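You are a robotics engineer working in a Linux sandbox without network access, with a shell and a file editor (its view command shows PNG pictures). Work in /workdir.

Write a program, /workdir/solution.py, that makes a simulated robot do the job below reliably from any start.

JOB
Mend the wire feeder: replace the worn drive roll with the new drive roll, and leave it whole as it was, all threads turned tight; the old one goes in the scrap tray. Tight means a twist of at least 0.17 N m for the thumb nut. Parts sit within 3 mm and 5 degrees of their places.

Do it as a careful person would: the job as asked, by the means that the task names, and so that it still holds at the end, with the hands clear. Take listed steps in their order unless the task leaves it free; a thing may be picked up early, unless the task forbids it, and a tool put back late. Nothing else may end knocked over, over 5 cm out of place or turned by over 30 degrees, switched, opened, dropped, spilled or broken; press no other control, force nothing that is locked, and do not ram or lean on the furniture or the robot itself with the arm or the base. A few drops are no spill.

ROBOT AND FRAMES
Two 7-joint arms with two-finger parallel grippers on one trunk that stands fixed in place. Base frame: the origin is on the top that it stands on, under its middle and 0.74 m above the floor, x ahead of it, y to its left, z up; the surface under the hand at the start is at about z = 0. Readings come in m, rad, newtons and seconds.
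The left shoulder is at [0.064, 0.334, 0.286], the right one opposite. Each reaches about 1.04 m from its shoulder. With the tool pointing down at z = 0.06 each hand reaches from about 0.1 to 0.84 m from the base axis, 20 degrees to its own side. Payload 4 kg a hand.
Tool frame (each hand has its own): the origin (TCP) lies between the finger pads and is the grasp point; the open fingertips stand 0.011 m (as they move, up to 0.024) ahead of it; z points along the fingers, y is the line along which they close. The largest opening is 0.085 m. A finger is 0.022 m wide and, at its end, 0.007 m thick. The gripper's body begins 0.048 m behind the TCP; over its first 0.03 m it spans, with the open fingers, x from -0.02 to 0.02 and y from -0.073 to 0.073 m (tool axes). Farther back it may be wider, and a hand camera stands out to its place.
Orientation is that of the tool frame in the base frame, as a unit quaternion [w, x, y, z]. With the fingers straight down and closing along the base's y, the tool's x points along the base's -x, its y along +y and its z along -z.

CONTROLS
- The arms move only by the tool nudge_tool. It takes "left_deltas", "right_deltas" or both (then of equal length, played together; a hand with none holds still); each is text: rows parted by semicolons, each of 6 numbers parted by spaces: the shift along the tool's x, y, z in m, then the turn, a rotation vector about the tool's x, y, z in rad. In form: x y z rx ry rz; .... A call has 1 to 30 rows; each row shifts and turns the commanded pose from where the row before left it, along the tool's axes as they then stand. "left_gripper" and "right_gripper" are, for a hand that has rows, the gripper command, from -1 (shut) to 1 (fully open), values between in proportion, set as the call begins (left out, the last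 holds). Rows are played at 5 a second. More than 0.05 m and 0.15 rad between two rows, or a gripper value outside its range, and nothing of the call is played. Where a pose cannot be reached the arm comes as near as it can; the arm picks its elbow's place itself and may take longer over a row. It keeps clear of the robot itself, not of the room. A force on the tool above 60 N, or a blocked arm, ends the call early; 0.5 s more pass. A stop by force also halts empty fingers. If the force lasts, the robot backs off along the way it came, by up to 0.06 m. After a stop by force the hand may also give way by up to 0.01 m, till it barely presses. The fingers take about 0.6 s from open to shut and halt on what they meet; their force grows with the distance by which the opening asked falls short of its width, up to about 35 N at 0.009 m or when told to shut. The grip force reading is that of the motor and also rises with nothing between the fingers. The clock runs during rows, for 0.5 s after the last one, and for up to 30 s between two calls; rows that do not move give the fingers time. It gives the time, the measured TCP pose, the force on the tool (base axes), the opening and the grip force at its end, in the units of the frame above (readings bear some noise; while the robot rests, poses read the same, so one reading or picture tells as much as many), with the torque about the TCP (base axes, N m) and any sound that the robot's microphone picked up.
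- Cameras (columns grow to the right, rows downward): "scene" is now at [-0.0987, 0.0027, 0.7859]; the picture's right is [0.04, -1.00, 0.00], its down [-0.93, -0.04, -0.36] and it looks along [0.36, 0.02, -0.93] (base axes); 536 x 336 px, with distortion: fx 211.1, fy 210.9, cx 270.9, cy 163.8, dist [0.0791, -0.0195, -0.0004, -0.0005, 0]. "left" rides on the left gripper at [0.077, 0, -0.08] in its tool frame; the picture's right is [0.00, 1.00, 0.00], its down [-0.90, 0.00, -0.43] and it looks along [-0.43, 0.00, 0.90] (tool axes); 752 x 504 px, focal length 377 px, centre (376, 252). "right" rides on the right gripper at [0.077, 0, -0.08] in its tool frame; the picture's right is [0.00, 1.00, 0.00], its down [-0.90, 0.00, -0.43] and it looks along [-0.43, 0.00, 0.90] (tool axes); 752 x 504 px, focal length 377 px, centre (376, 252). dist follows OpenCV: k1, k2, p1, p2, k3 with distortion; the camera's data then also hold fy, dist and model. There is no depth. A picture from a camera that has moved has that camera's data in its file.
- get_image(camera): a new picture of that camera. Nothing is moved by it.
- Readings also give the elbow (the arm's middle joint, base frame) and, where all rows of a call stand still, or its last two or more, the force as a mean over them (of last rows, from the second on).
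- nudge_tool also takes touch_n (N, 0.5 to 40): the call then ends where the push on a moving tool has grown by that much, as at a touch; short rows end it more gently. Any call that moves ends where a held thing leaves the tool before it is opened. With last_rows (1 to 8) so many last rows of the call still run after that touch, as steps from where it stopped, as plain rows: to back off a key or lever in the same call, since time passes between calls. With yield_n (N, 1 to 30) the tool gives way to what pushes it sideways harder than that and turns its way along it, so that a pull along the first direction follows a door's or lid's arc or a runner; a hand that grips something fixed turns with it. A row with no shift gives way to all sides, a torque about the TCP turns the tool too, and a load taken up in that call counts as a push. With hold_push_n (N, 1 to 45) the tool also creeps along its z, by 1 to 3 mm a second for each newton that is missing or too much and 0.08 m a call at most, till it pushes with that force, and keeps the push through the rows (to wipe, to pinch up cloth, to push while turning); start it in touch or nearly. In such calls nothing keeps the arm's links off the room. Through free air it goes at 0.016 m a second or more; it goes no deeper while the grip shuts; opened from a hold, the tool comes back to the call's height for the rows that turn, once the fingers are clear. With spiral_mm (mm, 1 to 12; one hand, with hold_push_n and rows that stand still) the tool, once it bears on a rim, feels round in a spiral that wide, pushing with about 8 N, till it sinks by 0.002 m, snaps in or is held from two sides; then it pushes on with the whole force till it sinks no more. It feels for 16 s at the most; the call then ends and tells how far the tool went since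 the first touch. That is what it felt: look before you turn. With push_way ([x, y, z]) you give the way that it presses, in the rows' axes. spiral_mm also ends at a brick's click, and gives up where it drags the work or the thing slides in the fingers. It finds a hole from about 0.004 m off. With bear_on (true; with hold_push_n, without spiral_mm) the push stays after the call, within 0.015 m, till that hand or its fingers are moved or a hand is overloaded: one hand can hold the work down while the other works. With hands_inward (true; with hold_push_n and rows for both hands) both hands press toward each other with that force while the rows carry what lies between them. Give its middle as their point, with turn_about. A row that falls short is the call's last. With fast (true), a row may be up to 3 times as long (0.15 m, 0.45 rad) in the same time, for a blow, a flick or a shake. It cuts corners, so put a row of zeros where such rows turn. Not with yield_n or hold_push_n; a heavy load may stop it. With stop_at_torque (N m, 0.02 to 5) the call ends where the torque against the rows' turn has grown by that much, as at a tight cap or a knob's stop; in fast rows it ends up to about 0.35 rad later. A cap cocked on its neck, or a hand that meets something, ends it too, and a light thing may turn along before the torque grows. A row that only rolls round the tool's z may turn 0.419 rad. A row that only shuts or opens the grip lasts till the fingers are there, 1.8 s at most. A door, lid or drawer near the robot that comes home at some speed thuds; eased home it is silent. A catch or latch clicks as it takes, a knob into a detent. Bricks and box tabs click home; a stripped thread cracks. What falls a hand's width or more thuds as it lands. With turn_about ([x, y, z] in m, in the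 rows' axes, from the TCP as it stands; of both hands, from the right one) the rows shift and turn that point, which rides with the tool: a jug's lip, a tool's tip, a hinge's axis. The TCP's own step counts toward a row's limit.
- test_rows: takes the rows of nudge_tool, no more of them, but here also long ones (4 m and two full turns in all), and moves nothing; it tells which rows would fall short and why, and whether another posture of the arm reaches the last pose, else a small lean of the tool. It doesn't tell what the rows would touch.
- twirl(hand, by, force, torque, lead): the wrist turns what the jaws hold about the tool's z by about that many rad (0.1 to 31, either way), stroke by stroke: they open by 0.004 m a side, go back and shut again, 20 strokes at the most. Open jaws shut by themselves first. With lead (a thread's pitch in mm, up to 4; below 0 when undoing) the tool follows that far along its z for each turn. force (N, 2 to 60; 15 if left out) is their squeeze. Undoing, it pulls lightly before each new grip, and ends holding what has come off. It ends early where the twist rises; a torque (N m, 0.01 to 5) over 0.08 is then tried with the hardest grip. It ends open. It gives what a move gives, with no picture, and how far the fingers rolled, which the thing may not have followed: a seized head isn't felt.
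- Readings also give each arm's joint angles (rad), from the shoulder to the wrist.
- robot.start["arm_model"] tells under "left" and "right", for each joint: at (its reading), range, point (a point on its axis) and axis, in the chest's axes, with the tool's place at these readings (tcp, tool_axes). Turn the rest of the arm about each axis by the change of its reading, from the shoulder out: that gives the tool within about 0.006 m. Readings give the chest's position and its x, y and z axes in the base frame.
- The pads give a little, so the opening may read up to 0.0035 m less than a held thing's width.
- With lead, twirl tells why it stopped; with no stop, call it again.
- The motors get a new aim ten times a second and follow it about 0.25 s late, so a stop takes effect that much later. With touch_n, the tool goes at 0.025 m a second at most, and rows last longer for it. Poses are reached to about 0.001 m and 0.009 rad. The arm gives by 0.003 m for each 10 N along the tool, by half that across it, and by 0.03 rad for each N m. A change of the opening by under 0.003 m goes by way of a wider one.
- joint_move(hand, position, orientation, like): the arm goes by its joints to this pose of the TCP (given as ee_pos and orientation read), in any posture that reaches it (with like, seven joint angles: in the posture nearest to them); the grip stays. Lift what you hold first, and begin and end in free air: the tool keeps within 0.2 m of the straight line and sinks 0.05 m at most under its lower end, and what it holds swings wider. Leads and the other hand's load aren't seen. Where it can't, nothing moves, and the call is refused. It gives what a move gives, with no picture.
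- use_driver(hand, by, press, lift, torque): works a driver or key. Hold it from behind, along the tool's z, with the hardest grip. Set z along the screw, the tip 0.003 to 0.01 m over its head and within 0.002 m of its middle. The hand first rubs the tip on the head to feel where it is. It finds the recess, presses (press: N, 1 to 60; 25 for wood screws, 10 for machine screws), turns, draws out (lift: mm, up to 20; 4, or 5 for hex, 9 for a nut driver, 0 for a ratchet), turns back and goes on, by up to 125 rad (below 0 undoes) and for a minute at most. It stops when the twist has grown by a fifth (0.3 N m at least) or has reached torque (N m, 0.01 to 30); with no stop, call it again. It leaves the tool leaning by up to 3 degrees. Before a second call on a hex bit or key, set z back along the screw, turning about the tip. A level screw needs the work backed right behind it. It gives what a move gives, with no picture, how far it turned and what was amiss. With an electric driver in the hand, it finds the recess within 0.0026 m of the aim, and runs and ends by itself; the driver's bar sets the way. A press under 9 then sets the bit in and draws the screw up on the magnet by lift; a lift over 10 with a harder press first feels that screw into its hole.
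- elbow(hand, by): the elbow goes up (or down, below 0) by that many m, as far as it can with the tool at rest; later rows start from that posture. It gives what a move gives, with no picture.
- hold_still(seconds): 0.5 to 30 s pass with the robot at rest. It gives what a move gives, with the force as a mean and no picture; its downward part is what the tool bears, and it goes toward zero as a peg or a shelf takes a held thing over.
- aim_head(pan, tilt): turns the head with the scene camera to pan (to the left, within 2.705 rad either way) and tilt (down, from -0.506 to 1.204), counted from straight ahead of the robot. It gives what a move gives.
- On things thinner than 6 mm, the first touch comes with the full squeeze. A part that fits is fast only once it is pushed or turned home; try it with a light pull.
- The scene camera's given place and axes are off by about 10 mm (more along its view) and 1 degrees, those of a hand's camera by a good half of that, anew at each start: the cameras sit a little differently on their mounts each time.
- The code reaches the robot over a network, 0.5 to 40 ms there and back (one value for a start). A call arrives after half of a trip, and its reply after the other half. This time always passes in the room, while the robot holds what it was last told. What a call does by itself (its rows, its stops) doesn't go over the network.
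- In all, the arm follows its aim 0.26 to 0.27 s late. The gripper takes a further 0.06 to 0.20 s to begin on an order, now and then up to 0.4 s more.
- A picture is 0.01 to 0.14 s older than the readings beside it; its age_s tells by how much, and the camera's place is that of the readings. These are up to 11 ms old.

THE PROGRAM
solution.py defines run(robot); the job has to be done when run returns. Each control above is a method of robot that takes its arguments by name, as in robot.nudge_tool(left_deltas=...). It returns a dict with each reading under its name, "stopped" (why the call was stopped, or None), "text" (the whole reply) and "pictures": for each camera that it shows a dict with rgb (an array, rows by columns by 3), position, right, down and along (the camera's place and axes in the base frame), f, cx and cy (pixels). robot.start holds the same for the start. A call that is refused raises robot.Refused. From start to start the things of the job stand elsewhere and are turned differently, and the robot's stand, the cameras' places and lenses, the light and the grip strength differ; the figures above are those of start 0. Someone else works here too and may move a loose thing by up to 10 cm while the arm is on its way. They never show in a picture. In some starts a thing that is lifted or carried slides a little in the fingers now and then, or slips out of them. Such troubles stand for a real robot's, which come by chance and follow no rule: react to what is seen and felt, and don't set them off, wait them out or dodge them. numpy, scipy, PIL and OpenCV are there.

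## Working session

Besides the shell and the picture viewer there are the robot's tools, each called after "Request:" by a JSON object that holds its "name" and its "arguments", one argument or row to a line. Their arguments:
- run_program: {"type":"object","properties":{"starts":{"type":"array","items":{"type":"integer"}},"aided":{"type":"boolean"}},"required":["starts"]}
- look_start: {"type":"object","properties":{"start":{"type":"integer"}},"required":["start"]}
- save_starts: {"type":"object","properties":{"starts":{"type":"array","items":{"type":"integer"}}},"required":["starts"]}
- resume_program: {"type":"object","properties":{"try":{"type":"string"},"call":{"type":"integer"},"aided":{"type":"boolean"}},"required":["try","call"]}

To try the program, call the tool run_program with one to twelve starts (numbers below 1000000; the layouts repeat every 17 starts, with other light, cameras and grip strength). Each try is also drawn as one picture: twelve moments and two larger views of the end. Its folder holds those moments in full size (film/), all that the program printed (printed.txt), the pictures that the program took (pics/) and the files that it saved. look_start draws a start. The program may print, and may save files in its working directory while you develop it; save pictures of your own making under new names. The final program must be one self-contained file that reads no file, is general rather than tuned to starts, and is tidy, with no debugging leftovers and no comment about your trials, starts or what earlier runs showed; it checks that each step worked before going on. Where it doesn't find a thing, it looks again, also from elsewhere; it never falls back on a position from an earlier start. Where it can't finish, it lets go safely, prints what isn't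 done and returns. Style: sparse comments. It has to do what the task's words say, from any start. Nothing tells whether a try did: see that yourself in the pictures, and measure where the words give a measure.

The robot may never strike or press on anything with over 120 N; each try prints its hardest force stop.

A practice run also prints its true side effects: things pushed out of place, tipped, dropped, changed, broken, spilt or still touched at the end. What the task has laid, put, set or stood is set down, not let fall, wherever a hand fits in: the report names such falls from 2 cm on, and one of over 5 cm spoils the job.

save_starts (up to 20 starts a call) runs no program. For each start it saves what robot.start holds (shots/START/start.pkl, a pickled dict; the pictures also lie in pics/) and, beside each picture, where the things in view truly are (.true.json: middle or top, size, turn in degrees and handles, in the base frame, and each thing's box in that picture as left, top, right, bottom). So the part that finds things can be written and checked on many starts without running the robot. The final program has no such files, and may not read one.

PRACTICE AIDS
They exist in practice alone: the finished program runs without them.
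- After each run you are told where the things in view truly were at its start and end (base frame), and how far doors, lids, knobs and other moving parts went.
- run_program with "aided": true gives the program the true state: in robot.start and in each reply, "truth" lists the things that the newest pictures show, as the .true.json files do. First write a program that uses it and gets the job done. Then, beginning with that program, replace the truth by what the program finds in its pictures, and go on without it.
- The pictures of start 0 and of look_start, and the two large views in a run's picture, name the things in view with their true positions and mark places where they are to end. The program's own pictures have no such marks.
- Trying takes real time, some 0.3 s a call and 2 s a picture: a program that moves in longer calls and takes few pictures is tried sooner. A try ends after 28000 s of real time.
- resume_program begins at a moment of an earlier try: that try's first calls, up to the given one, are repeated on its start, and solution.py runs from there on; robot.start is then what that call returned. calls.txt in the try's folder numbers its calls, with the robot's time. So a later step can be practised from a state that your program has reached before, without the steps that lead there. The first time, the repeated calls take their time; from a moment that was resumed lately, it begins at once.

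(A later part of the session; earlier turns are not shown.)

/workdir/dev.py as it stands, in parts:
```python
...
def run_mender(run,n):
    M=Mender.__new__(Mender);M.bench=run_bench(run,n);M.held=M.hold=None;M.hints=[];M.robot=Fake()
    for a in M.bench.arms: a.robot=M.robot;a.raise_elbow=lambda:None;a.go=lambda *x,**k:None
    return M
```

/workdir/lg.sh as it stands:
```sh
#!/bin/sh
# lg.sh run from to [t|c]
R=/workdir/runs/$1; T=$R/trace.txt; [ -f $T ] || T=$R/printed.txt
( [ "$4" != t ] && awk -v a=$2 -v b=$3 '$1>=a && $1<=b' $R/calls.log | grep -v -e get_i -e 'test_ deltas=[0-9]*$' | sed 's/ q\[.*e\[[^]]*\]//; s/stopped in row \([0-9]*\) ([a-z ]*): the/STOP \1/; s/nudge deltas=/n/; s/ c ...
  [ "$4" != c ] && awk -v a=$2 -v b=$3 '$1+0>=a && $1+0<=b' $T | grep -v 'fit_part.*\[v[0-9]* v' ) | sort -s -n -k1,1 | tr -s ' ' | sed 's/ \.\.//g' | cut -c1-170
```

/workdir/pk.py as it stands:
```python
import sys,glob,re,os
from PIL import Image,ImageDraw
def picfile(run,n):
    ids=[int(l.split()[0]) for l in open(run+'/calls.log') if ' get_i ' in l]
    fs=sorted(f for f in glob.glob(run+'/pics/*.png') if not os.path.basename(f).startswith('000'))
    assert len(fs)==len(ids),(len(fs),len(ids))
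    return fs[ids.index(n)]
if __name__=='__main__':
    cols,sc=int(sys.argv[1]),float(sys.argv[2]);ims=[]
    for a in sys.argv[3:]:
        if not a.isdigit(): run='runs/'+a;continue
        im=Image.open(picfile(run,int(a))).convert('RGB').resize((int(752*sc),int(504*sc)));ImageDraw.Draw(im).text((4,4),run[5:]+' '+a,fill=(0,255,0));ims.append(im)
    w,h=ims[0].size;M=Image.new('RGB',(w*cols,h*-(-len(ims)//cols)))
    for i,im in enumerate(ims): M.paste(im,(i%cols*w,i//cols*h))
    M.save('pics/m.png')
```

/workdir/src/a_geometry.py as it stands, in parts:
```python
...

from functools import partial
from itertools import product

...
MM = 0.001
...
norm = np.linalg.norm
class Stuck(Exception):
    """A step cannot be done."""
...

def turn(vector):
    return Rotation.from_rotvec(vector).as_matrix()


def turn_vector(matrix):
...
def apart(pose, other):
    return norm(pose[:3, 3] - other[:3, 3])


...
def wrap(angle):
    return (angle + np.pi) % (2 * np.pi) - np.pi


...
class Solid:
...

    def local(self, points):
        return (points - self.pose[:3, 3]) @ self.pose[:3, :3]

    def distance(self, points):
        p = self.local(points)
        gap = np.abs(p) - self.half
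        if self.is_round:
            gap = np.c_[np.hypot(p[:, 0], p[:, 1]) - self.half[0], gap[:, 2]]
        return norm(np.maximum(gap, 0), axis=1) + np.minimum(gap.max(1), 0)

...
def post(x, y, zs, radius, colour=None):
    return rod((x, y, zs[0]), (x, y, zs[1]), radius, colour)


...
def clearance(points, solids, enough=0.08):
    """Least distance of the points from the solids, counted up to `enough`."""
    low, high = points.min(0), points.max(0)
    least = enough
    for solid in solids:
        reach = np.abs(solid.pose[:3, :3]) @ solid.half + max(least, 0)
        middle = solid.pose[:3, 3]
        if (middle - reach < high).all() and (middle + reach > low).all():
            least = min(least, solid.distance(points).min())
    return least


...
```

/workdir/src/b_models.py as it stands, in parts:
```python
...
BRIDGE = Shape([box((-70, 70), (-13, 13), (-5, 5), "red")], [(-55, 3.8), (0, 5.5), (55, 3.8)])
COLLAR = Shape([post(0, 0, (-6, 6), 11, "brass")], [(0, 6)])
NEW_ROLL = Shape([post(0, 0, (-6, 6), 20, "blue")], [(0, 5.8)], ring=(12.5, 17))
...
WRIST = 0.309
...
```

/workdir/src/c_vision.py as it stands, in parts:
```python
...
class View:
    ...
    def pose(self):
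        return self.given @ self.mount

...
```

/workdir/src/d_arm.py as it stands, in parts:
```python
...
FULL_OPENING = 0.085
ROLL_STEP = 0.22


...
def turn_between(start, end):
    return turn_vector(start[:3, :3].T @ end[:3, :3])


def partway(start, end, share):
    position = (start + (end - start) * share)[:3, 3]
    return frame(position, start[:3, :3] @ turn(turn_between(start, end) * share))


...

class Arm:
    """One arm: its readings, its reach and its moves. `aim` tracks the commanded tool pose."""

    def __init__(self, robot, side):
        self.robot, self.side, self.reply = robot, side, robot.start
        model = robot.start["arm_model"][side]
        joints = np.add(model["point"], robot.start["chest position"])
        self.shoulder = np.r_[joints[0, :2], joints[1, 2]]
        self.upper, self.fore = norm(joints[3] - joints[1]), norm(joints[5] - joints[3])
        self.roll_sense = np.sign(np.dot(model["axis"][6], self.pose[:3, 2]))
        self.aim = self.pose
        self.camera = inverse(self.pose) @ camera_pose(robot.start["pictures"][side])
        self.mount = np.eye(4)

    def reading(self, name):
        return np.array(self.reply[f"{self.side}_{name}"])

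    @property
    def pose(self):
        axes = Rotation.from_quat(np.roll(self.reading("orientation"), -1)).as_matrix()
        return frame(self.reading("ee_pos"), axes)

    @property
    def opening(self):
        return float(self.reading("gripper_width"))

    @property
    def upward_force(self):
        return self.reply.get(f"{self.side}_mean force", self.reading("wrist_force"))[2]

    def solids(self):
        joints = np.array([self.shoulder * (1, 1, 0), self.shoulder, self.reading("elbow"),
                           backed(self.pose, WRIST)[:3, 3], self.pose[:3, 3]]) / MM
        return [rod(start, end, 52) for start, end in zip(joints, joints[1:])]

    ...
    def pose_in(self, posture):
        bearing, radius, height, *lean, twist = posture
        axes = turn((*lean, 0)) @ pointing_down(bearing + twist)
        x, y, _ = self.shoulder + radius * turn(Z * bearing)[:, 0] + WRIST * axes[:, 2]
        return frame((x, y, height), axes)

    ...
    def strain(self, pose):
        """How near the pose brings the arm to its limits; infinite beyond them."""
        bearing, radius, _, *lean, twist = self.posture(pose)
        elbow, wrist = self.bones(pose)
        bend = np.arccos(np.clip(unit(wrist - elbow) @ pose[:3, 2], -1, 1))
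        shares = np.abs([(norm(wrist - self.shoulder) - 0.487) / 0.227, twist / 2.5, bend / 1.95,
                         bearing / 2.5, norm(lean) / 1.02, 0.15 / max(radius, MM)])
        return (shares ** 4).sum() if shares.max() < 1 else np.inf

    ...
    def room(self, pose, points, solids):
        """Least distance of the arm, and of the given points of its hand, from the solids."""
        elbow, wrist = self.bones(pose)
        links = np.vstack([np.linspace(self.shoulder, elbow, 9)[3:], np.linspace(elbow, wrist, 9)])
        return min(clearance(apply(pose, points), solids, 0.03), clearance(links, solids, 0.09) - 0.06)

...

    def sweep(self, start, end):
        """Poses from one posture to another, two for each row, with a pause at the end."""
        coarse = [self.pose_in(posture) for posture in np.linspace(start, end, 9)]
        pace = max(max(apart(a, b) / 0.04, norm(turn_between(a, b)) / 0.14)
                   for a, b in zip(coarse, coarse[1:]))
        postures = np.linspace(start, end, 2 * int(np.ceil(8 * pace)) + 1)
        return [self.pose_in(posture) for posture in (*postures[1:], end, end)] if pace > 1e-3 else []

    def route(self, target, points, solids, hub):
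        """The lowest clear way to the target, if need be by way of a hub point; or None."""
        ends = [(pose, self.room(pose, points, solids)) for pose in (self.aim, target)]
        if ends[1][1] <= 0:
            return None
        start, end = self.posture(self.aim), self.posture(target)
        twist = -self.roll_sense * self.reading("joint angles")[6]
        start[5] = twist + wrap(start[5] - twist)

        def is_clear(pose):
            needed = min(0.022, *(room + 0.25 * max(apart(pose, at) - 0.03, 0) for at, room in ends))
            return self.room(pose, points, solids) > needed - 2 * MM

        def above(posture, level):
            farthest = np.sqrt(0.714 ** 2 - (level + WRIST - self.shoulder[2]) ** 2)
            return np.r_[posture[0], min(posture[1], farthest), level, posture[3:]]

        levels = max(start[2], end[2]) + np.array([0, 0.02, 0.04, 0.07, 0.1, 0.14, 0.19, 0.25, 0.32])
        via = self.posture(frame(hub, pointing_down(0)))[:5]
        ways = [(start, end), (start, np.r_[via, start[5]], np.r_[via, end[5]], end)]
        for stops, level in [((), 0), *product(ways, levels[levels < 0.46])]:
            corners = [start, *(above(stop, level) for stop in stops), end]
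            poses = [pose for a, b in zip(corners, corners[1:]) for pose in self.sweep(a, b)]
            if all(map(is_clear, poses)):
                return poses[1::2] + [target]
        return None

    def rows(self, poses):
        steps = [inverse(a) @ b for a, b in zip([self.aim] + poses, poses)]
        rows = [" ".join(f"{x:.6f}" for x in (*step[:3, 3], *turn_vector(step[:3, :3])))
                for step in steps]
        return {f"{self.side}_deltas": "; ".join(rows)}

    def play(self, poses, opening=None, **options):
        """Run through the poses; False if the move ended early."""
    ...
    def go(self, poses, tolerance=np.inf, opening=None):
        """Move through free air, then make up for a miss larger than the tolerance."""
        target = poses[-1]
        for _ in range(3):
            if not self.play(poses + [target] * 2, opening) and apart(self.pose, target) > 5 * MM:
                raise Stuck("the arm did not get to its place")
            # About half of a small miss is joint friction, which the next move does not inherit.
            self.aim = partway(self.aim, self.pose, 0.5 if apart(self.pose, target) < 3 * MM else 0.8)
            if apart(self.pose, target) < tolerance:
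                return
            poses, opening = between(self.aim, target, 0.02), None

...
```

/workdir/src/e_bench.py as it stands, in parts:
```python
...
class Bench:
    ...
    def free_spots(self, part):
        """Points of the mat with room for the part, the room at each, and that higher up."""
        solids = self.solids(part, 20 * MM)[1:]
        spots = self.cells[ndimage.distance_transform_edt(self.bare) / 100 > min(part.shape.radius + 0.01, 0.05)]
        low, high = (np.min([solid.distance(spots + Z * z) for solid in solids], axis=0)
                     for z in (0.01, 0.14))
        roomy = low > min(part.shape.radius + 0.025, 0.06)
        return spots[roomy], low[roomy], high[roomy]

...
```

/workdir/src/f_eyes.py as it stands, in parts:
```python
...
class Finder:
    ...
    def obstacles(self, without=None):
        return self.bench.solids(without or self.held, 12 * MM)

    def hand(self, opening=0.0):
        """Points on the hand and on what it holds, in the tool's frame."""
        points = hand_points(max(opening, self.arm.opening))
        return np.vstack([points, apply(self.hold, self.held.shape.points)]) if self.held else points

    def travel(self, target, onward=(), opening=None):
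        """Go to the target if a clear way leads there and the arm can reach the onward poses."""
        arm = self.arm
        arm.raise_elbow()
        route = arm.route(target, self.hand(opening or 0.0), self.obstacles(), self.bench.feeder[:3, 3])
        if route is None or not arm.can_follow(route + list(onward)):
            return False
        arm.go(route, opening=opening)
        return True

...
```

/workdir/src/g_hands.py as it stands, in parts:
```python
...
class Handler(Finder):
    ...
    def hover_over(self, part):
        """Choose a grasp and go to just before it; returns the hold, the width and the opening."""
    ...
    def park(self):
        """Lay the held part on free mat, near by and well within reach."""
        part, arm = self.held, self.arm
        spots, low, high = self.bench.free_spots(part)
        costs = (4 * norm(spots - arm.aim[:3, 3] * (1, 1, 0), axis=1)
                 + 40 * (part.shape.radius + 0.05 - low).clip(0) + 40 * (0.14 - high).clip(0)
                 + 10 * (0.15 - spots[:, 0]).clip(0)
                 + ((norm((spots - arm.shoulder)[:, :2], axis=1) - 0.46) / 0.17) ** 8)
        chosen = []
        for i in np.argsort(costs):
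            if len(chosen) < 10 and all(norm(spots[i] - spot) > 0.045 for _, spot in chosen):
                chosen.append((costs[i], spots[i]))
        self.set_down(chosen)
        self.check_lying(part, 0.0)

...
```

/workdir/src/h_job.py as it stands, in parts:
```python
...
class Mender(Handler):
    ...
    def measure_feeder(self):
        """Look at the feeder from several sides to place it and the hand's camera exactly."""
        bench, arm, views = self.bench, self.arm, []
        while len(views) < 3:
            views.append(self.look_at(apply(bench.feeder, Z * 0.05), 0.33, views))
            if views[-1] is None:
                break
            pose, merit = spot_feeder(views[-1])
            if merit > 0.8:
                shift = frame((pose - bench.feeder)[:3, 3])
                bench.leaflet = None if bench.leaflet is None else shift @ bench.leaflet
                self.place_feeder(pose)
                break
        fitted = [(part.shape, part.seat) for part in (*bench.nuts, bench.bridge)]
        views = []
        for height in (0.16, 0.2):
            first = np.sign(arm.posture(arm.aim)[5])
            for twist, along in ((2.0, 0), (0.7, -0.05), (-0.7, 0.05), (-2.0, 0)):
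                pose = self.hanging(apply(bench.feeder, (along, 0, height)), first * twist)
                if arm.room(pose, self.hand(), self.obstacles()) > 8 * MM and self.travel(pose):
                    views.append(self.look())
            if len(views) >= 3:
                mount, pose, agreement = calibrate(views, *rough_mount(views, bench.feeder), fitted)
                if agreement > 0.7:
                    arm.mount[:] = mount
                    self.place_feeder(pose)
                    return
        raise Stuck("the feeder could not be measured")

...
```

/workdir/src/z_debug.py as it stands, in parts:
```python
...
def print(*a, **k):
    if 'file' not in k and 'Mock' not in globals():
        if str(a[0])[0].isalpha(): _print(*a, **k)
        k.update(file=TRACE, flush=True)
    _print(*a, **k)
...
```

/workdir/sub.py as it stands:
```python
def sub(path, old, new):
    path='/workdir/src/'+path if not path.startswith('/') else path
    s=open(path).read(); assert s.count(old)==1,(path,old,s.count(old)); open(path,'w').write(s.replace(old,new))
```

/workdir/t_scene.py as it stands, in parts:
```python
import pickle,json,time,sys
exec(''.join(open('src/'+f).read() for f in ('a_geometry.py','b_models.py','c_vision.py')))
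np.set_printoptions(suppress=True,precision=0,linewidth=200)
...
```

```bash
cd /workdir && ./lg.sh 015_start20 351 400; ./lg.sh 015_start24 222 245
```

```text
351 754 fit_part brass25 [v351] <370.5 201.0 87.6 y-135.0 t0.0> -> [<370.5 201.0 88.0 y-135.0 t0.0> 0.916] 
351 754 is_seated second thumb nut v351 -> True 
351 754 take first thumb nut
353 759.8 n10 gripper=-0.0894 p[522.3 211.2 77.8] F[0.32, -0.17, -0.27] M-0.04 w39.4
353 760 hover_over first thumb nut -> [<0.0 0.0 15.3 y40.0 t180.0> 0.0247 0.0387] 
354 760 fit_part brass25 [v354] <521.8 213.1 11.1 y0.0 t0.0> -> [<522.8 212.8 11.1 y0.0 t0.0> 0.926] 
355 761.6 n4 p[520.8 212.2 48.9] F[0.09, -0.23, -0.09] M-0.02 w39.4
356 762.7 n3 p[523.1 212.6 48.9] F[0.16, -0.16, 0.13] M-0.03 w39.4
357 764.5 n6 touch_n=4 p[522.2 213.7 26.7] F[-1.0, 0.5, 0.7] M-0.01 w39.4
358 765.8 n2 gripper=-1 p[522.1 213.9 27. ] F[0.12, 0.11, 0.33] M0.02 w24.6
359 768.6 n11 touch_n=5 p[523.4 214.2 59.7] F[0.6, 0.0, 0.8] M-0.01 w24.6
360 769 fit_part brass25 [v360] <523.2 214.2 43.8 y0.0 t0.0> -> [<522.5 213.4 43.1 y0.0 t0.9> 0.921] 
360 769 check_hold -> True <-1.2 0.2 16.6 y40.1 t178.8>
360 769 take first thumb nut -> True 
360 769 insert first thumb nut
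362 772.6 n14 p[291.4 126.3 134. ] F[-0.36, 0.04, -0.35] M0.01 w23.9
363 773 fit_part brass25 [v363] <290.7 125.3 117.4 y9.7 t1.3> -> [<290.6 125.4 118.1 y9.7 t1.5> 0.881] 
363 773 check_hold -> True <-1.2 -0.0 15.9 y40.1 t178.6>
364 774.3 n4 p[292.1 123.8 116.7] F[-0.03, -0.54, -0.59] M0.02 w23.9
365 775.5 n3 p[293.4 123.2 116.4] F[0.27, 0.25, -0.22] M-0.01 w23.9
366 777.0 n6 touch_n=5 p[294.3 124.2 110.8] F[-3.3, 0.3, -0.2] M-0.02 w23.9 STOP 5 force on the tool
366 777 insert first thumb nut -> True 
367 777.8 n1 p[295.5 123.8 111.4] F[-0.9, 1.4, 4.7] M0.03 w23.9
367 778 screw_on first thumb nut
368 781.8 n17 stop_at_torque=0.12 p[296.6 123.6 112.1] F[0.7, -0.7, 2.8] M0.0 w24.2
369 783.1 n2 gripper=-0.207 p[296.7 124. 105.3] F[-0.7, -0.3, -0.1] M-0.01 w34.1
370 788.1 n22 p[293.9 123.3 105. ] F[0.1, 0.2, -0.21] M0.03 w34.1
371 789.3 n3 p[293.9 123.3 105. ] F[0.23, -0.1, -0.15] M0.02 w34.1
372 790.4 n3 p[293.3 122.8 105.1] F[0.11, 0.02, -0.06] M0.02 w34.1
373 791.8 n2 gripper=-1 p[293.3 123.4 104.8] F[1.14, 0.67, -0.18] M0.04 w5.6
373 792 screw_on first thumb nut !! Slipped('the thumb nut is not between the fingers')
373 792 take first thumb nut
373 792 find first thumb nut
375 795.8 n12 gripper=1 p[310.6 131.8 251.2] F[0.04, 0.21, 0.39] M0.02 w85.0
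376 796 look_at (293 122 89) 0.26 [] first thumb nut -> v376 
376 796 clues first thumb nut v376 -> [] 
378 801.7 n24 gripper=1 p[281.6 104. 249. ] F[0.04, -0.03, -0.15] M0.0 w85.0
379 802 look_at (293 122 89) 0.26 [v376] first thumb nut -> v379 
379 802 clues first thumb nut v379 -> [] 
381 805.2 n13 gripper=1 p[353.6 52.2 265.8] F[0.04, 0.04, -0.03] M-0.03 w85.0
382 805 look_at (293 122 89) 0.3 [v376 v379] first thumb nut -> v382 
382 805 clues first thumb nut v382 -> [(310 139 42)] 
382 805 examine first thumb nut (310 139 42)
384 808.3 n11 gripper=1 p[359.9 181.6 119.9] F[0.04, 0.17, -0.45] M0.0 w85.0
385 808 look_at (310 139 42) 0.184 [] first thumb nut -> v385 
385 808 clues first thumb nut v385 -> [] 
387 811.5 n11 gripper=1 p[265.2 100.8 124.4] F[-0.5, -0.58, 0.27] M0.0 w85.0
388 812 look_at (310 139 42) 0.184 [v385] first thumb nut -> v388 
388 812 clues first thumb nut v388 -> [(310 139 42)] 
388 812 fit_part brass25 [v388] <308.3 166.5 11.1 y0.0 t0.0> -> [<308.3 166.5 11.1 y0.0 t0.0> 0] 
388 812 fit_part brass25 [v388] <308.3 166.5 11.1 y30.0 t0.0> -> [<308.3 166.5 11.1 y30.0 t0.0> 0] 
390 817.5 n24 gripper=1 p[243.8 126.6 124.4] F[0.09, 0.12, -0.12] M-0.04 w85.0
391 818 look_at (310 139 42) 0.184 [v385 v388] first thumb nut -> v391 
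391 818 clues first thumb nut v391 -> [(302 150 44)] 
393 828.1 n13 gripper=1 p[263. 198.6 110.5] F[0.14, 0.15, -0.33] M0.01 w85.0
394 828 look_at (308 147 33) 0.184 [v385 v388 v391] first thumb nut -> v394 
394 828 clues first thumb nut v394 -> [(301 150 43)] 
394 828 examine first thumb nut (310 139 42) -> True 
394 828 hover_over first thumb nut !! Stuck('the hand cannot get at the first thumb nut')
394 828 take first thumb nut !! Stuck('the hand cannot get at the first thumb nut')
396 847.4 n13 gripper=1 p[411.6 113.9 230.3] F[0.18, 0.16, 0.28] M0.03 w85.0
397 847 look_at (332 162 50) 0.3 -> v397 
222 482 fit_part brass22 [v222] <226.3 -199.0 60.0 y-45.1 t0.0> -> [<226.4 -199.0 59.5 y-45.1 t0.0> 0.711] 
222 482 is_seated collar v222 -> True 
222 482 take bridge
224 489.3 n30 gripper=-0.0588 p[ 12.1 -160.4 116. ] F[0.1, -0.9, 0.0] M-0.02 w40.5
225 490.9 n5 gripper=-0.0588 p[ 11.4 -160.1 76.9] F[-0.06, -0.19, -0.48] M-0.02 w40.5
225 491 hover_over bridge -> [<0.0 0.0 20.1 y0.0 t180.0> 0.026 0.04] 
226 491 fit_part red26 [v226] <11.7 -160.9 5.0 y-67.7 t0.0> -> [<11.5 -160.7 5.0 y-67.7 t0.0> 0.959] 
227 492.6 n4 p[ 11.9 -160.7 46.9] F[-0.18, 0.01, -0.45] M-0.04 w40.5
228 494.4 n6 touch_n=4 p[ 11.2 -160.1 25. ] F[0.0, -0.1, -0.2] M-0.01 w40.5
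229 495.5 n2 gripper=-1 p[ 11.1 -160.1 25.2] F[-0.02, 0.07, 0.27] M0.02 w26.0
230 497.8 n9 touch_n=5 p[ 11.2 -159.8 50.7] F[0.0, -0.6, 0.0] M0.01 w26.0
231 498 fit_part red26 [v231] <11.5 -160.4 30.5 y-67.7 t0.1> -> [<11.6 -160.4 30.8 y-67.7 t0.4> 0.324] 
231 498 fit_part red26 [v231] <11.5 -160.4 30.5 y-67.7 t0.1> -> [<11.2 -159.3 30.0 y-67.7 t0.5> 0.317] 
231 498 check_hold -> False <0.7 0.0 20.2 y-0.0 t179.8>
231 498 take bridge -> False 
231 498 park 
233 500.7 n5 p[ 10.6 -159.1 47.2] F[-0.35, -0.09, -0.92] M0.02 w26.0
234 503.2 n11 touch_n=3 p[ 10.2 -159.4 25.3] F[0.6, 0.4, 2.3] M-0.03 w26.0 STOP 10 force on the tool
235 504.6 n2 gripper=-0.106 p[ 10.2 -159.4 25.2] F[0.07, 0.27, 0.13] M-0.03 w38.0
236 506.3 n6 p[ 9.5 -158.8 75. ] F[0.08, -0.12, 0.0] M-0.04 w38.0
237 506 fit_part red26 [v237] <10.5 -160.0 5.0 y-67.7 t0.0> -> [<28.2 -201.2 5.0 y-66.3 t0.0> 0.578] 
237 506 find bridge
239 509.8 n10 gripper=1 p[ 31.7 -171.7 166.8] F[-0.21, -0.14, 0.28] M0.01 w84.9
240 510 look_at (10 -160 5) 0.26 [] bridge -> v240 
240 510 clues bridge v240 -> [(43 -233 10)] 
240 510 examine bridge (43 -233 10)
242 512.2 n7 gripper=1 p[ 96.3 -160.4 139.3] F[0.29, -0.08, -0.33] M0.02 w84.9
243 512 look_at (43 -233 10) 0.241 [] bridge -> v243 
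243 512 clues bridge v243 -> [(45 -233 12)] 
243 512 fit_part red26 [v243] <40.5 -233.3 5.0 y112.5 t0.0> -> [<40.1 -228.5 5.0 y113.6 t0.0> 0.913] 
243 512 fit_part red26 [v243] <40.5 -233.3 5.0 y120.0 t0.0> -> [<40.1 -228.5 5.0 y113.6 t0.0> 0.913] 
243 512 examine bridge (43 -233 10) -> True 
243 512 take bridge
243 512 hover_over bridge !! Stuck('the hand cannot get at the bridge')
243 512 take bridge !! Stuck('the hand cannot get at the bridge')
245 516.0 n11 gripper=1 p[ 263.6 -200.5 246.7] F[0.12, -0.09, 0.11] M0.0 w84.9
```

View /workdir/pics/leaf0.png

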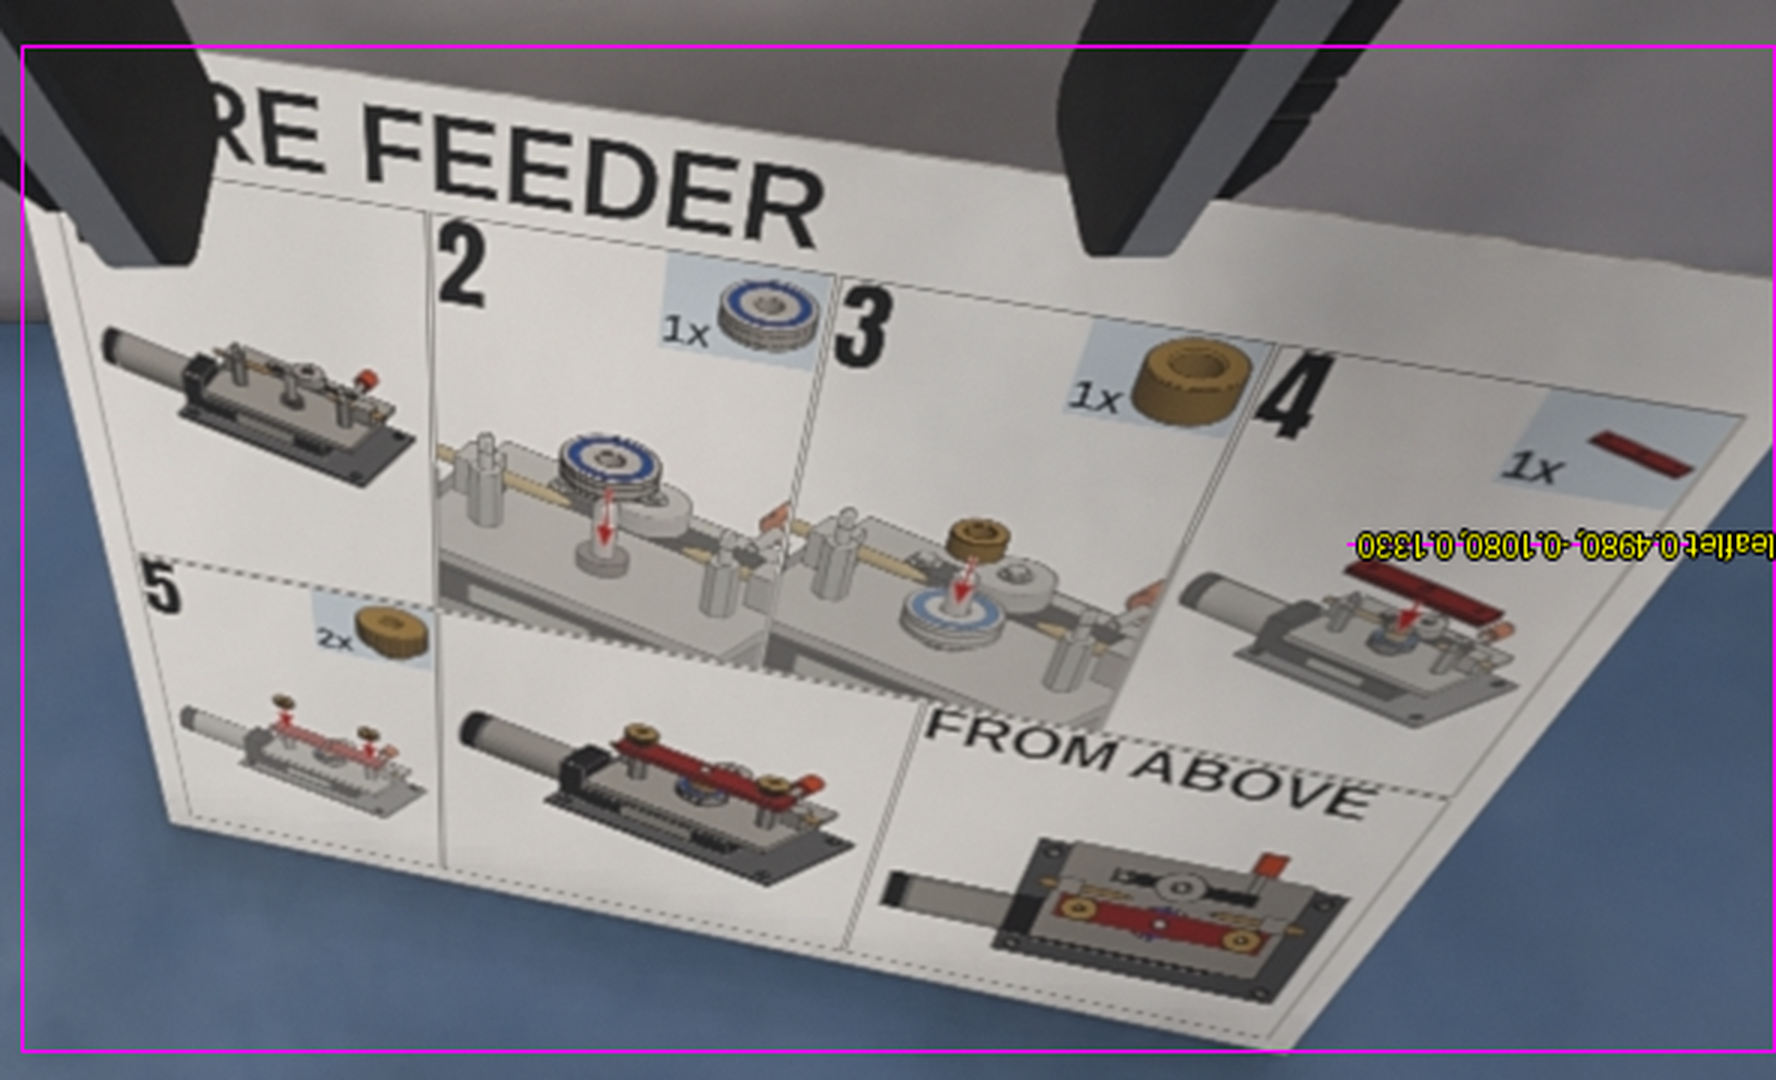

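```bash
cd /workdir && python3 pk.py 3 0.6 015_start20 376 379 382 388 391 394 && cat t_lay.py | head -30; python3 - <<'E'
import json,numpy as np
for n in range(17):
    T={t['name']:t for c in('left','right','scene') for t in json.load(open(f'/workdir/shots/{n}/pics/000_{c}.true.json'))['things']}
    print(n,*[(k[:8],[int(x*1e3) for x in T[k]['centre'][:2]],int(T[k]['yaw'])) for k in ('bearing bridge','scrap tray','leaflet','new drive roll')])
E
```

```text
from dev import *
for s in range(37):
    st=pickle.load(open(f'shots/{s}/start.pkl','rb')); v=View(st['pictures']['scene'])
    T={t['name']:t for c in('left','right','scene') for t in json.load(open(f'shots/{s}/pics/000_{c}.true.json'))['things']}
    F=flat(*T['bearing bridge']['centre'][:2],np.radians(T['bearing bridge']['yaw']))
    f,a=spot_feeder(v);t,b=spot_tray(v);l,c=spot_leaflet(v,f)
    roll=np.array(T['new drive roll']['centre']) if 'new drive roll' in T else np.full(3,np.nan)
    P=np.vstack([apply(F,[(-.055,0,0),(.055,0,0)]),T['scrap tray']['centre'],roll])
    m=ndimage.binary_opening(v.masks['mat'],iterations=2);q=apply(inverse(f),v.on_level(np.argwhere(m)[:,::-1],0))
    sp=spot_specks(v,placed(FEEDER,f,.01)+placed(TRAY,t,.01)+placed(LEAFLET,l,.01)+ROBOT[:1])+F[:3,3]-f[:3,3]
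    d=norm(sp-roll,axis=1)
    print(s,'L',norm(P[:,:2]-(.06,.33),axis=1),'R',norm(P[:,:2]-(.06,-.33),axis=1),'u',np.percentile(q[:,0],(.3,99.7)),'v',np.percentile(q[:,1],(.3,99.7)),'speck',d.argmin(),len(d),'%.3f'%d.min(),np.round(st['left_ee_pos'],2),np.round(st['right_ee_pos'],2),st['left_joint angles'][6],st['right_joint angles'][6])
0 ('bearing ', [220, -150], -90) ('scrap tr', [220, -410], -87) ('leaflet', [498, -108], -101) ('new driv', [325, 197], 49)
1 ('bearing ', [262, -92], -45) ('scrap tr', [445, -276], -42) ('leaflet', [500, 109], -50) ('new driv', [45, 154], 94)
2 ('bearing ', [226, -127], -45) ('scrap tr', [410, -311], -42) ('leaflet', [462, 54], -54) ('new driv', [206, 63], -124)
3 ('bearing ', [332, 163], -135) ('scrap tr', [149, -21], -132) ('leaflet', [542, -43], -139) ('new driv', [456, 108], -148)
4 ('bearing ', [332, 163], -135) ('scrap tr', [149, -21], -132) ('leaflet', [569, -20], -144) ('new driv', [383, 326], 54)
5 ('bearing ', [262, -92], -45) ('scrap tr', [445, -276], -42) ('leaflet', [446, 121], -49) ('new driv', [139, -144], 176)
6 ('bearing ', [332, 163], -135) ('scrap tr', [149, -21], -132) ('leaflet', [548, 81], -136) ('new driv', [508, 289], 50)
7 ('bearing ', [226, -198], -45) ('scrap tr', [410, -382], -42) ('leaflet', [453, -17], -43) ('new driv', [148, -43], -144)
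8 ('bearing ', [262, -92], -45) ('scrap tr', [445, -276], -42) ('leaflet', [500, 87], -45) ('new driv', [19, 125], 175)
9 ('bearing ', [220, -150], -90) ('scrap tr', [220, -410], -87) ('leaflet', [483, -41], -93) ('new driv', [256, 180], 136)
10 ('bearing ', [262, -163], -45) ('scrap tr', [445, -347], -42) ('leaflet', [441, -77], -45) ('new driv', [146, -5], -38)
11 ('bearing ', [332, -163], -45) ('scrap tr', [516, -347], -42) ('leaflet', [534, 47], -50) ('new driv', [170, -33], -83)
12 ('bearing ', [403, 234], -135) ('scrap tr', [219, 50], -132) ('leaflet', [669, 140], -118) ('new driv', [546, 476], 166)
13 ('bearing ', [262, -92], -45) ('scrap tr', [445, -276], -42) ('leaflet', [523, 34], -49) ('new driv', [230, 87], -125)
14 ('bearing ', [220, -200], -90) ('scrap tr', [220, -460], -87) ('leaflet', [486, -68], -108) ('new driv', [250, -44], -100)
15 ('bearing ', [262, -92], -45) ('scrap tr', [445, -276], -42) ('leaflet', [472, 62], -36) ('new driv', [147, 120], -39)
16 ('bearing ', [262, -163], -45) ('scrap tr', [445, -347], -42) ('leaflet', [414, 10], -51) ('new driv', [65, -134], 123)
```

View /workdir/pics/m.png

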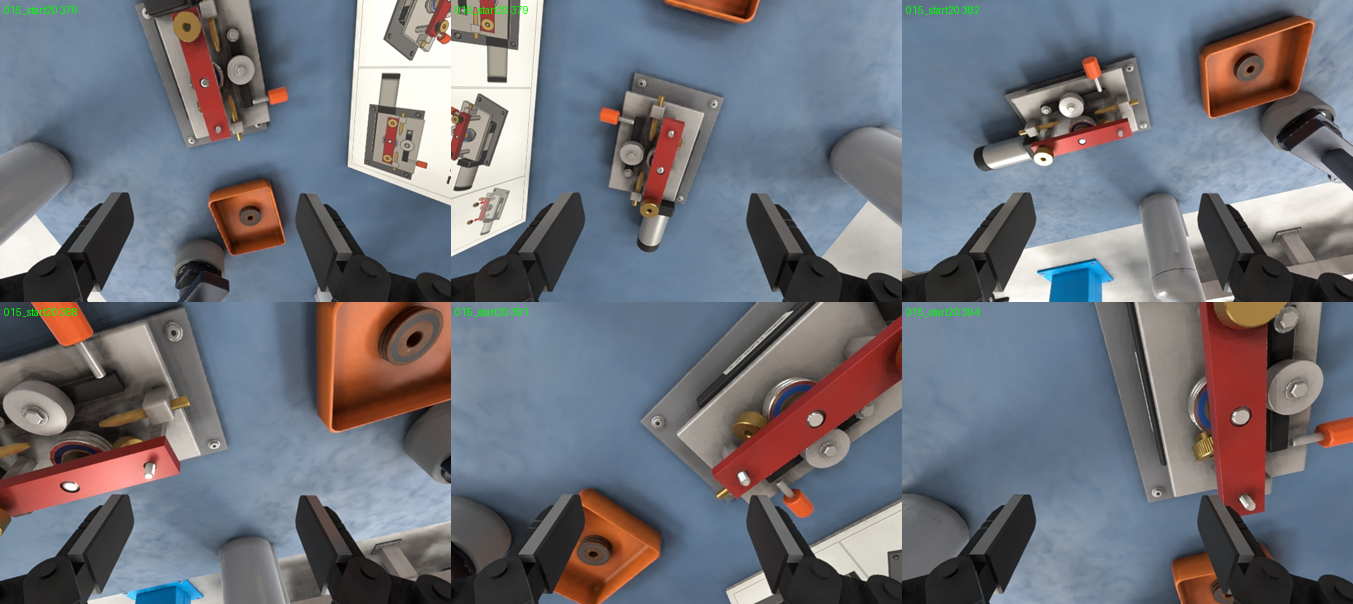

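```bash
cd /workdir && cp -r src src_015 && cat > e.py <<'E'
from sub import sub
sub('b_models.py','post(0, 0, (-6, 6), 11, "brass")','post(0, 0, (-6, 6), 10.8, "brass")')
sub('a_geometry.py','from functools import partial\nfrom itertools import product','from functools import cached_property, partial\nfrom itertools import product, takewhile')
sub('a_geometry.py','''def turn(vector):
    return Rotation''','''def turn(vector):
    if np.ndim(vector) == 1:
        return cv2.Rodrigues(np.array(vector, float))[0]
    return Rotation''')
sub('a_geometry.py','''    def local(self, points):''','''    @cached_property
    def bounds(self):
        return self.pose[:3, 3] + np.outer((-1, 1), np.abs(self.pose[:3, :3]) @ self.half)

    def local(self, points):''')
sub('a_geometry.py','''    low, high = points.min(0), points.max(0)
    least = enough
    for solid in solids:
        reach = np.abs(solid.pose[:3, :3]) @ solid.half + max(least, 0)
        middle = solid.pose[:3, 3]
        if (middle - reach < high).all() and (middle + reach > low).all():
            least = min(least, solid.distance(points).min())
    return least
''','''    columns, least = points.T.copy(), enough
    low, high = np.array([solid.bounds for solid in solids]).swapaxes(0, 1)
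    gaps = np.maximum(low - columns.max(1), columns.min(1) - high).max(1)
    for i in np.flatnonzero(gaps < enough):
        margin = max(least, 0)
        near = ((columns > low[i, :, None] - margin) & (columns < high[i, :, None] + margin)).all(0)
        if near.any():
            least = min(least, solids[i].distance(points[near]).min())
    return least
''')
E
python3 e.py; python3 --version; cat > t1.py <<'E'
from dev import *
import cProfile,pstats
M=run_mender('015_start23',81);a=M.arm
print(len(M.hand()),a.aim[:3,3],[p.pose[:3,3] for p in M.bench.parts])
pr=cProfile.Profile();pr.enable();t=time.time()
try: print(M.hover_over(M.bench.nuts[1]))
except Stuck as e: print(e)
print(time.time()-t);pr.disable();pstats.Stats(pr).sort_stats('cumtime').print_stats(22)
E
export OMP_NUM_THREADS=1 OPENBLAS_NUM_THREADS=1; python3 t1.py | cut -c1-150
```

```text
Python 3.13.15
1928 [ 0.25 -0.14  0.08] [array([ 0.25, -0.14,  0.01]), array([0.37, 0.2 , 0.09]), array([0.33, 0.16, 0.07]), array([0.33, 0.16, 0.06]), array([0.33, 
the hand cannot get at the second thumb nut
23.020003080368042
         13032968 function calls (12993616 primitive calls) in 23.019 seconds

   Ordered by: cumulative time
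   List reduced from 216 to 22 due to restriction <22>

   ncalls  tottime  percall  cumtime  percall filename:lineno(function)
        1    0.015    0.015   23.019   23.019 <string>:1195(hover_over)
       72    0.007    0.000   21.187    0.294 <string>:1006(travel)
       72    0.048    0.001   20.891    0.290 <string>:778(route)
     4680    0.186    0.000   11.675    0.002 <string>:770(sweep)
    10764    0.115    0.000    9.077    0.001 <string>:757(room)
     1224    0.014    0.000    8.859    0.007 {built-in method builtins.all}
    10296    0.058    0.000    8.844    0.001 <string>:787(is_clear)
    21528    2.026    0.000    7.533    0.000 <string>:187(clearance)
   110704    1.391    0.000    6.948    0.000 <string>:726(pose_in)
167454/130014    0.064    0.000    4.232    0.000 {built-in method builtins.max}
    42120    0.112    0.000    4.179    0.000 <string>:773(<genexpr>)
    65944    0.910    0.000    4.063    0.000 <string>:118(distance)
   345080    0.612    0.000    3.801    0.000 <string>:27(turn)
    37440    0.122    0.000    3.553    0.000 <string>:663(turn_between)
    37440    0.929    0.000    3.431    0.000 <string>:33(turn_vector)
   345080    2.563    0.000    2.563    0.000 {Rodrigues}
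   669942    2.449    0.000    2.449    0.000 {method 'reduce' of 'numpy.ufunc' objects}
   111460    0.667    0.000    2.420    0.000 <string>:659(pointing_down)
     3564    0.018    0.000    1.344    0.000 <string>:753(effort)
   113464    0.068    0.000    1.283    0.000 {method 'max' of 'numpy.ndarray' objects}
```

```bash
cd /workdir && cat > e.py <<'E'
from sub import sub
import re
s=open('src/d_arm.py').read()
a=s.index('    def sweep(self');b=s.index('    def rows(self')
s=s[:a]+'''    def sweep(self, start, end):
        """Poses from one posture to another, one for each row, with a pause at the end."""
        coarse = [self.pose_in(posture) for posture in np.linspace(start, end, 9)]
        pace = max(max(apart(a, b) / 0.04, norm(turn_between(a, b)) / 0.14)
                   for a, b in pairwise(coarse))
        postures = np.linspace(start, end, int(np.ceil(8 * pace)) + 1)[1:]
        return [self.pose_in(posture) for posture in (*postures, end)] if pace > 1e-3 else []

    def route(self, target, points, solids):
        """A clear way to the target: straight, else up and over, else round about; or None."""
        ends = [(pose, self.room(pose, points, solids)) for pose in (self.aim, target)]
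        if ends[1][1] <= 0:
            return None
        start, end = self.posture(self.aim), self.posture(target)
        twist = -self.roll_sense * self.reading("joint angles")[6]
        start[5] = twist + wrap(start[5] - twist)

        def is_clear(posture):
            pose = self.pose_in(posture)
            needed = min(room + 0.25 * max(apart(pose, at) - 0.03, 0) for at, room in ends)
            return self.room(pose, points, solids) > min(needed, 0.022) - 2 * MM

        def is_open(posture):
            return (abs(posture[5]) < np.pi and np.isfinite(self.strain(self.pose_in(posture)))
                    and is_clear(posture))

        def above(posture, level):
            farthest = np.sqrt(LONGEST ** 2 - (level + WRIST - self.shoulder[2]) ** 2)
            return np.r_[posture[0], min(posture[1], farthest), level, posture[3:]]

        levels = max(start[2], end[2]) + np.array([0, 20, 40, 70, 100, 140, 190, 250, 320]) * MM
        ways = [[start, end], *([start, above(start, level), above(end, level), end]
                                for level in levels[levels < 0.46])]
        corners = next((way for way in ways if all(map(is_clear, stations(*way)))), None)
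        corners = corners or explore(start, end, is_open)
        if corners is None:
            return None
        return [pose for a, b in pairwise(corners) for pose in self.sweep(a, b)] + [target]

'''+s[b:]
open('src/d_arm.py','w').write(s)
sub('a_geometry.py','import product, takewhile','import pairwise, product, takewhile')
sub('d_arm.py','ROLL_STEP = 0.22\n','SHORTEST, LONGEST = 0.26, 0.714\nPOSTURE_SCALE = np.array([0.6, 1, 1, 0.35, 0.35, 0.15])\n')
sub('d_arm.py','''class Arm:
''','''def stations(*corners):
    """Closely spaced postures along a chain of postures, without the first."""
    return [posture for a, b in pairwise(corners)
            for posture in np.linspace(a, b, 2 + int(norm((b - a) * POSTURE_SCALE) / 0.018))[1:]]


def explore(start, end, is_open):
    """Corners of an open way between two postures, by random trees grown from both; or None."""
    def grow(tree, goal):
        path = min(tree, key=lambda path: norm((path[-1] - goal) * POSTURE_SCALE))
        ahead = stations(path[-1], goal)
        free = len(list(takewhile(is_open, ahead)))
        tree.append(path + ahead[:free if free == len(ahead) else free * 2 // 3][-1:])
        return free == len(ahead)

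    rng, trees = np.random.default_rng(0), [[[start]], [[end]]]
    for one, other in (trees, trees[::-1]) * 100:
        middle = one[rng.integers(len(one))][-1] * (1, 1, 1, 0.5, 0.5, 1)
        goal = rng.normal(middle, (0.3, 0.15, 0.12, 0.1, 0.1, 0.7))
        goal[2] = np.clip(goal[2], 0.12, 0.45)
        grow(one, goal)
        if grow(other, one[-1][-1]):
            corners, path = [start], trees[0][-1][1:] + trees[1][-1][::-1]
            while path:
                far = next((i for i in range(len(path) - 1, 0, -1)
                            if all(map(is_open, stations(corners[-1], path[i])))), 0)
                corners, path = corners + [path[far]], path[far + 1:]
            return corners
    return None


class Arm:
''')
sub('d_arm.py','''        shares = np.abs([(norm(wrist - self.shoulder) - 0.487) / 0.227, twist / 2.5, bend / 1.95,
                         bearing / 2.5, norm(lean) / 1.02, 0.15 / max(radius, MM)])
        return (shares ** 4).sum() if shares.max() < 1 else np.inf''','''        stretch = np.interp(norm(wrist - self.shoulder), (SHORTEST, LONGEST), (-1, 1))
        shares = np.abs([stretch, twist / 3.1, bend / 1.95, bearing / 2.5, norm(lean) / 1.02,
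                         0.15 / max(radius, MM)])
        return shares ** 4 @ (1, 2.5, 1, 1, 1, 1) if shares.max() < 1 else np.inf''')
sub('d_arm.py','''        self.aim = self.pose
        self.camera''','''        self.aim, self.idle_force = self.pose, 0.0
        self.camera''')
sub('d_arm.py','''    def solids(self):
        joints''','''    @property
    def pull(self):
        """How much harder the tool is held down than after its last move through free air."""
        return self.idle_force - self.upward_force

    def solids(self):
        joints''')
sub('d_arm.py','for start, end in zip(joints, joints[1:])','for start, end in pairwise(joints)')
sub('d_arm.py','for a, b in zip([self.aim] + poses, poses)','for a, b in pairwise([self.aim] + poses)')
sub('d_arm.py','''            if not self.play(poses + [target] * 2, opening) and apart(self.pose, target) > 5 * MM:
                raise Stuck("the arm did not get to its place")
            # About half of a small miss is joint friction, which the next move does not inherit.
            self.aim = partway(self.aim, self.pose, 0.5 if apart(self.pose, target) < 3 * MM else 0.8)
            if apart(self.pose, target) < tolerance:''','''            finished = self.play(poses + [target] * 2, opening)
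            miss, self.idle_force = apart(self.pose, target), self.upward_force
            if not finished and miss > 5 * MM:
                raise Stuck("the arm did not get to its place")
            # About half of a small miss is joint friction, which the next move does not inherit.
            self.aim = partway(self.aim, self.pose, 0.5 if miss < 3 * MM else 0.8)
            if miss < tolerance:''')
sub('f_eyes.py','self.obstacles(), self.bench.feeder[:3, 3])','self.obstacles())')
sub('e_bench.py','''        low, high = (np.min([solid.distance(spots + Z * z) for solid in solids], axis=0)
                     for z in (0.01, 0.14))''','''        low, high = (np.min([solid.distance(spots + Z * z) for solid in solids for z in zs], axis=0)
                     for zs in ([0.01], [0.14, 0.3, 0.45]))''')
sub('g_hands.py','''40 * (0.14 - high).clip(0)
                 + 10''','''40 * (0.14 - high).clip(0)
                 + 8 * (0.22 - high).clip(0) + 10''')
E
python3 e.py; python3 t1.py | cut -c1-150 | head -24; cat t_map.py
```

```text
1928 [ 0.25 -0.14  0.08] [array([ 0.25, -0.14,  0.01]), array([0.37, 0.2 , 0.09]), array([0.33, 0.16, 0.07]), array([0.33, 0.16, 0.06]), array([0.33, 
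(array([[ 0.77,  0.64,  0.  ,  0.  ],
       [ 0.64, -0.77,  0.  ,  0.  ],
       [ 0.  ,  0.  , -1.  ,  0.02],
       [ 0.  ,  0.  ,  0.  ,  1.  ]]), np.float64(0.0247), np.float64(0.0387))
3.532150983810425
         1753555 function calls (1751877 primitive calls) in 3.532 seconds

   Ordered by: cumulative time
   List reduced from 267 to 22 due to restriction <22>

   ncalls  tottime  percall  cumtime  percall filename:lineno(function)
        1    0.025    0.025    3.531    3.531 <string>:1239(hover_over)
     3564    0.029    0.000    2.226    0.001 <string>:791(effort)
    10808    0.273    0.000    1.738    0.000 <string>:755(posture)
    10824    0.098    0.000    1.185    0.000 <string>:85(swing)
     3678    0.104    0.000    1.081    0.000 <string>:781(strain)
      508    0.009    0.000    0.907    0.002 <string>:795(room)
     1016    0.228    0.000    0.786    0.001 <string>:187(clearance)
     3335    0.097    0.000    0.433    0.000 <string>:118(distance)
9054/7430    0.005    0.000    0.412    0.000 {built-in method builtins.min}
from mock import *
ims=[]
for n in range(17):
    m=Mock(n);M=Mender(m);b=M.bench
    scene=next(M.scene_views());b.feeder,_=spot_feeder(scene);M.lay_out(scene);b.arms.sort(key=M.awkwardness)
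    M.rest_idle_arm();b.note(scene);sp=M.specks(scene)
    im=np.zeros((330,450,3),np.uint8)+40
    px=lambda p:(int(225-p[1]*300),int(260-p[0]*300))
    for c in b.cells[b.bare]: cv2.circle(im,px(c),2,(50,70,110),-1)
    for c in b.free_spots(b.collar)[0]: cv2.circle(im,px(c),1,(0,200,0),-1)
    for s in b.solids()[1:]+placed(NEW_ROLL.solids,m.parts[-1].pose):
        for p in s.edges()[0]: cv2.circle(im,px(p),0,(255,255,255),-1)
    for r in (.32,.66): cv2.circle(im,px(M.arm.shoulder),int(r*300),(255,255,0),1)
    for p in sp[:5]: cv2.circle(im,px(p),3,(255,0,0),-1)
    cv2.putText(im,str(n),(5,20),0,.7,(255,255,255),2)
    print(n,M.arm.side,len(sp),m.notes[:3],b.arms[1].posture(b.arms[1].pose))
    ims.append(im)
ims+= [ims[0]*0]*3
Image.fromarray(np.vstack([np.hstack(ims[i:i+4]) for i in range(0,20,4)])).save('pics/map.png')
```

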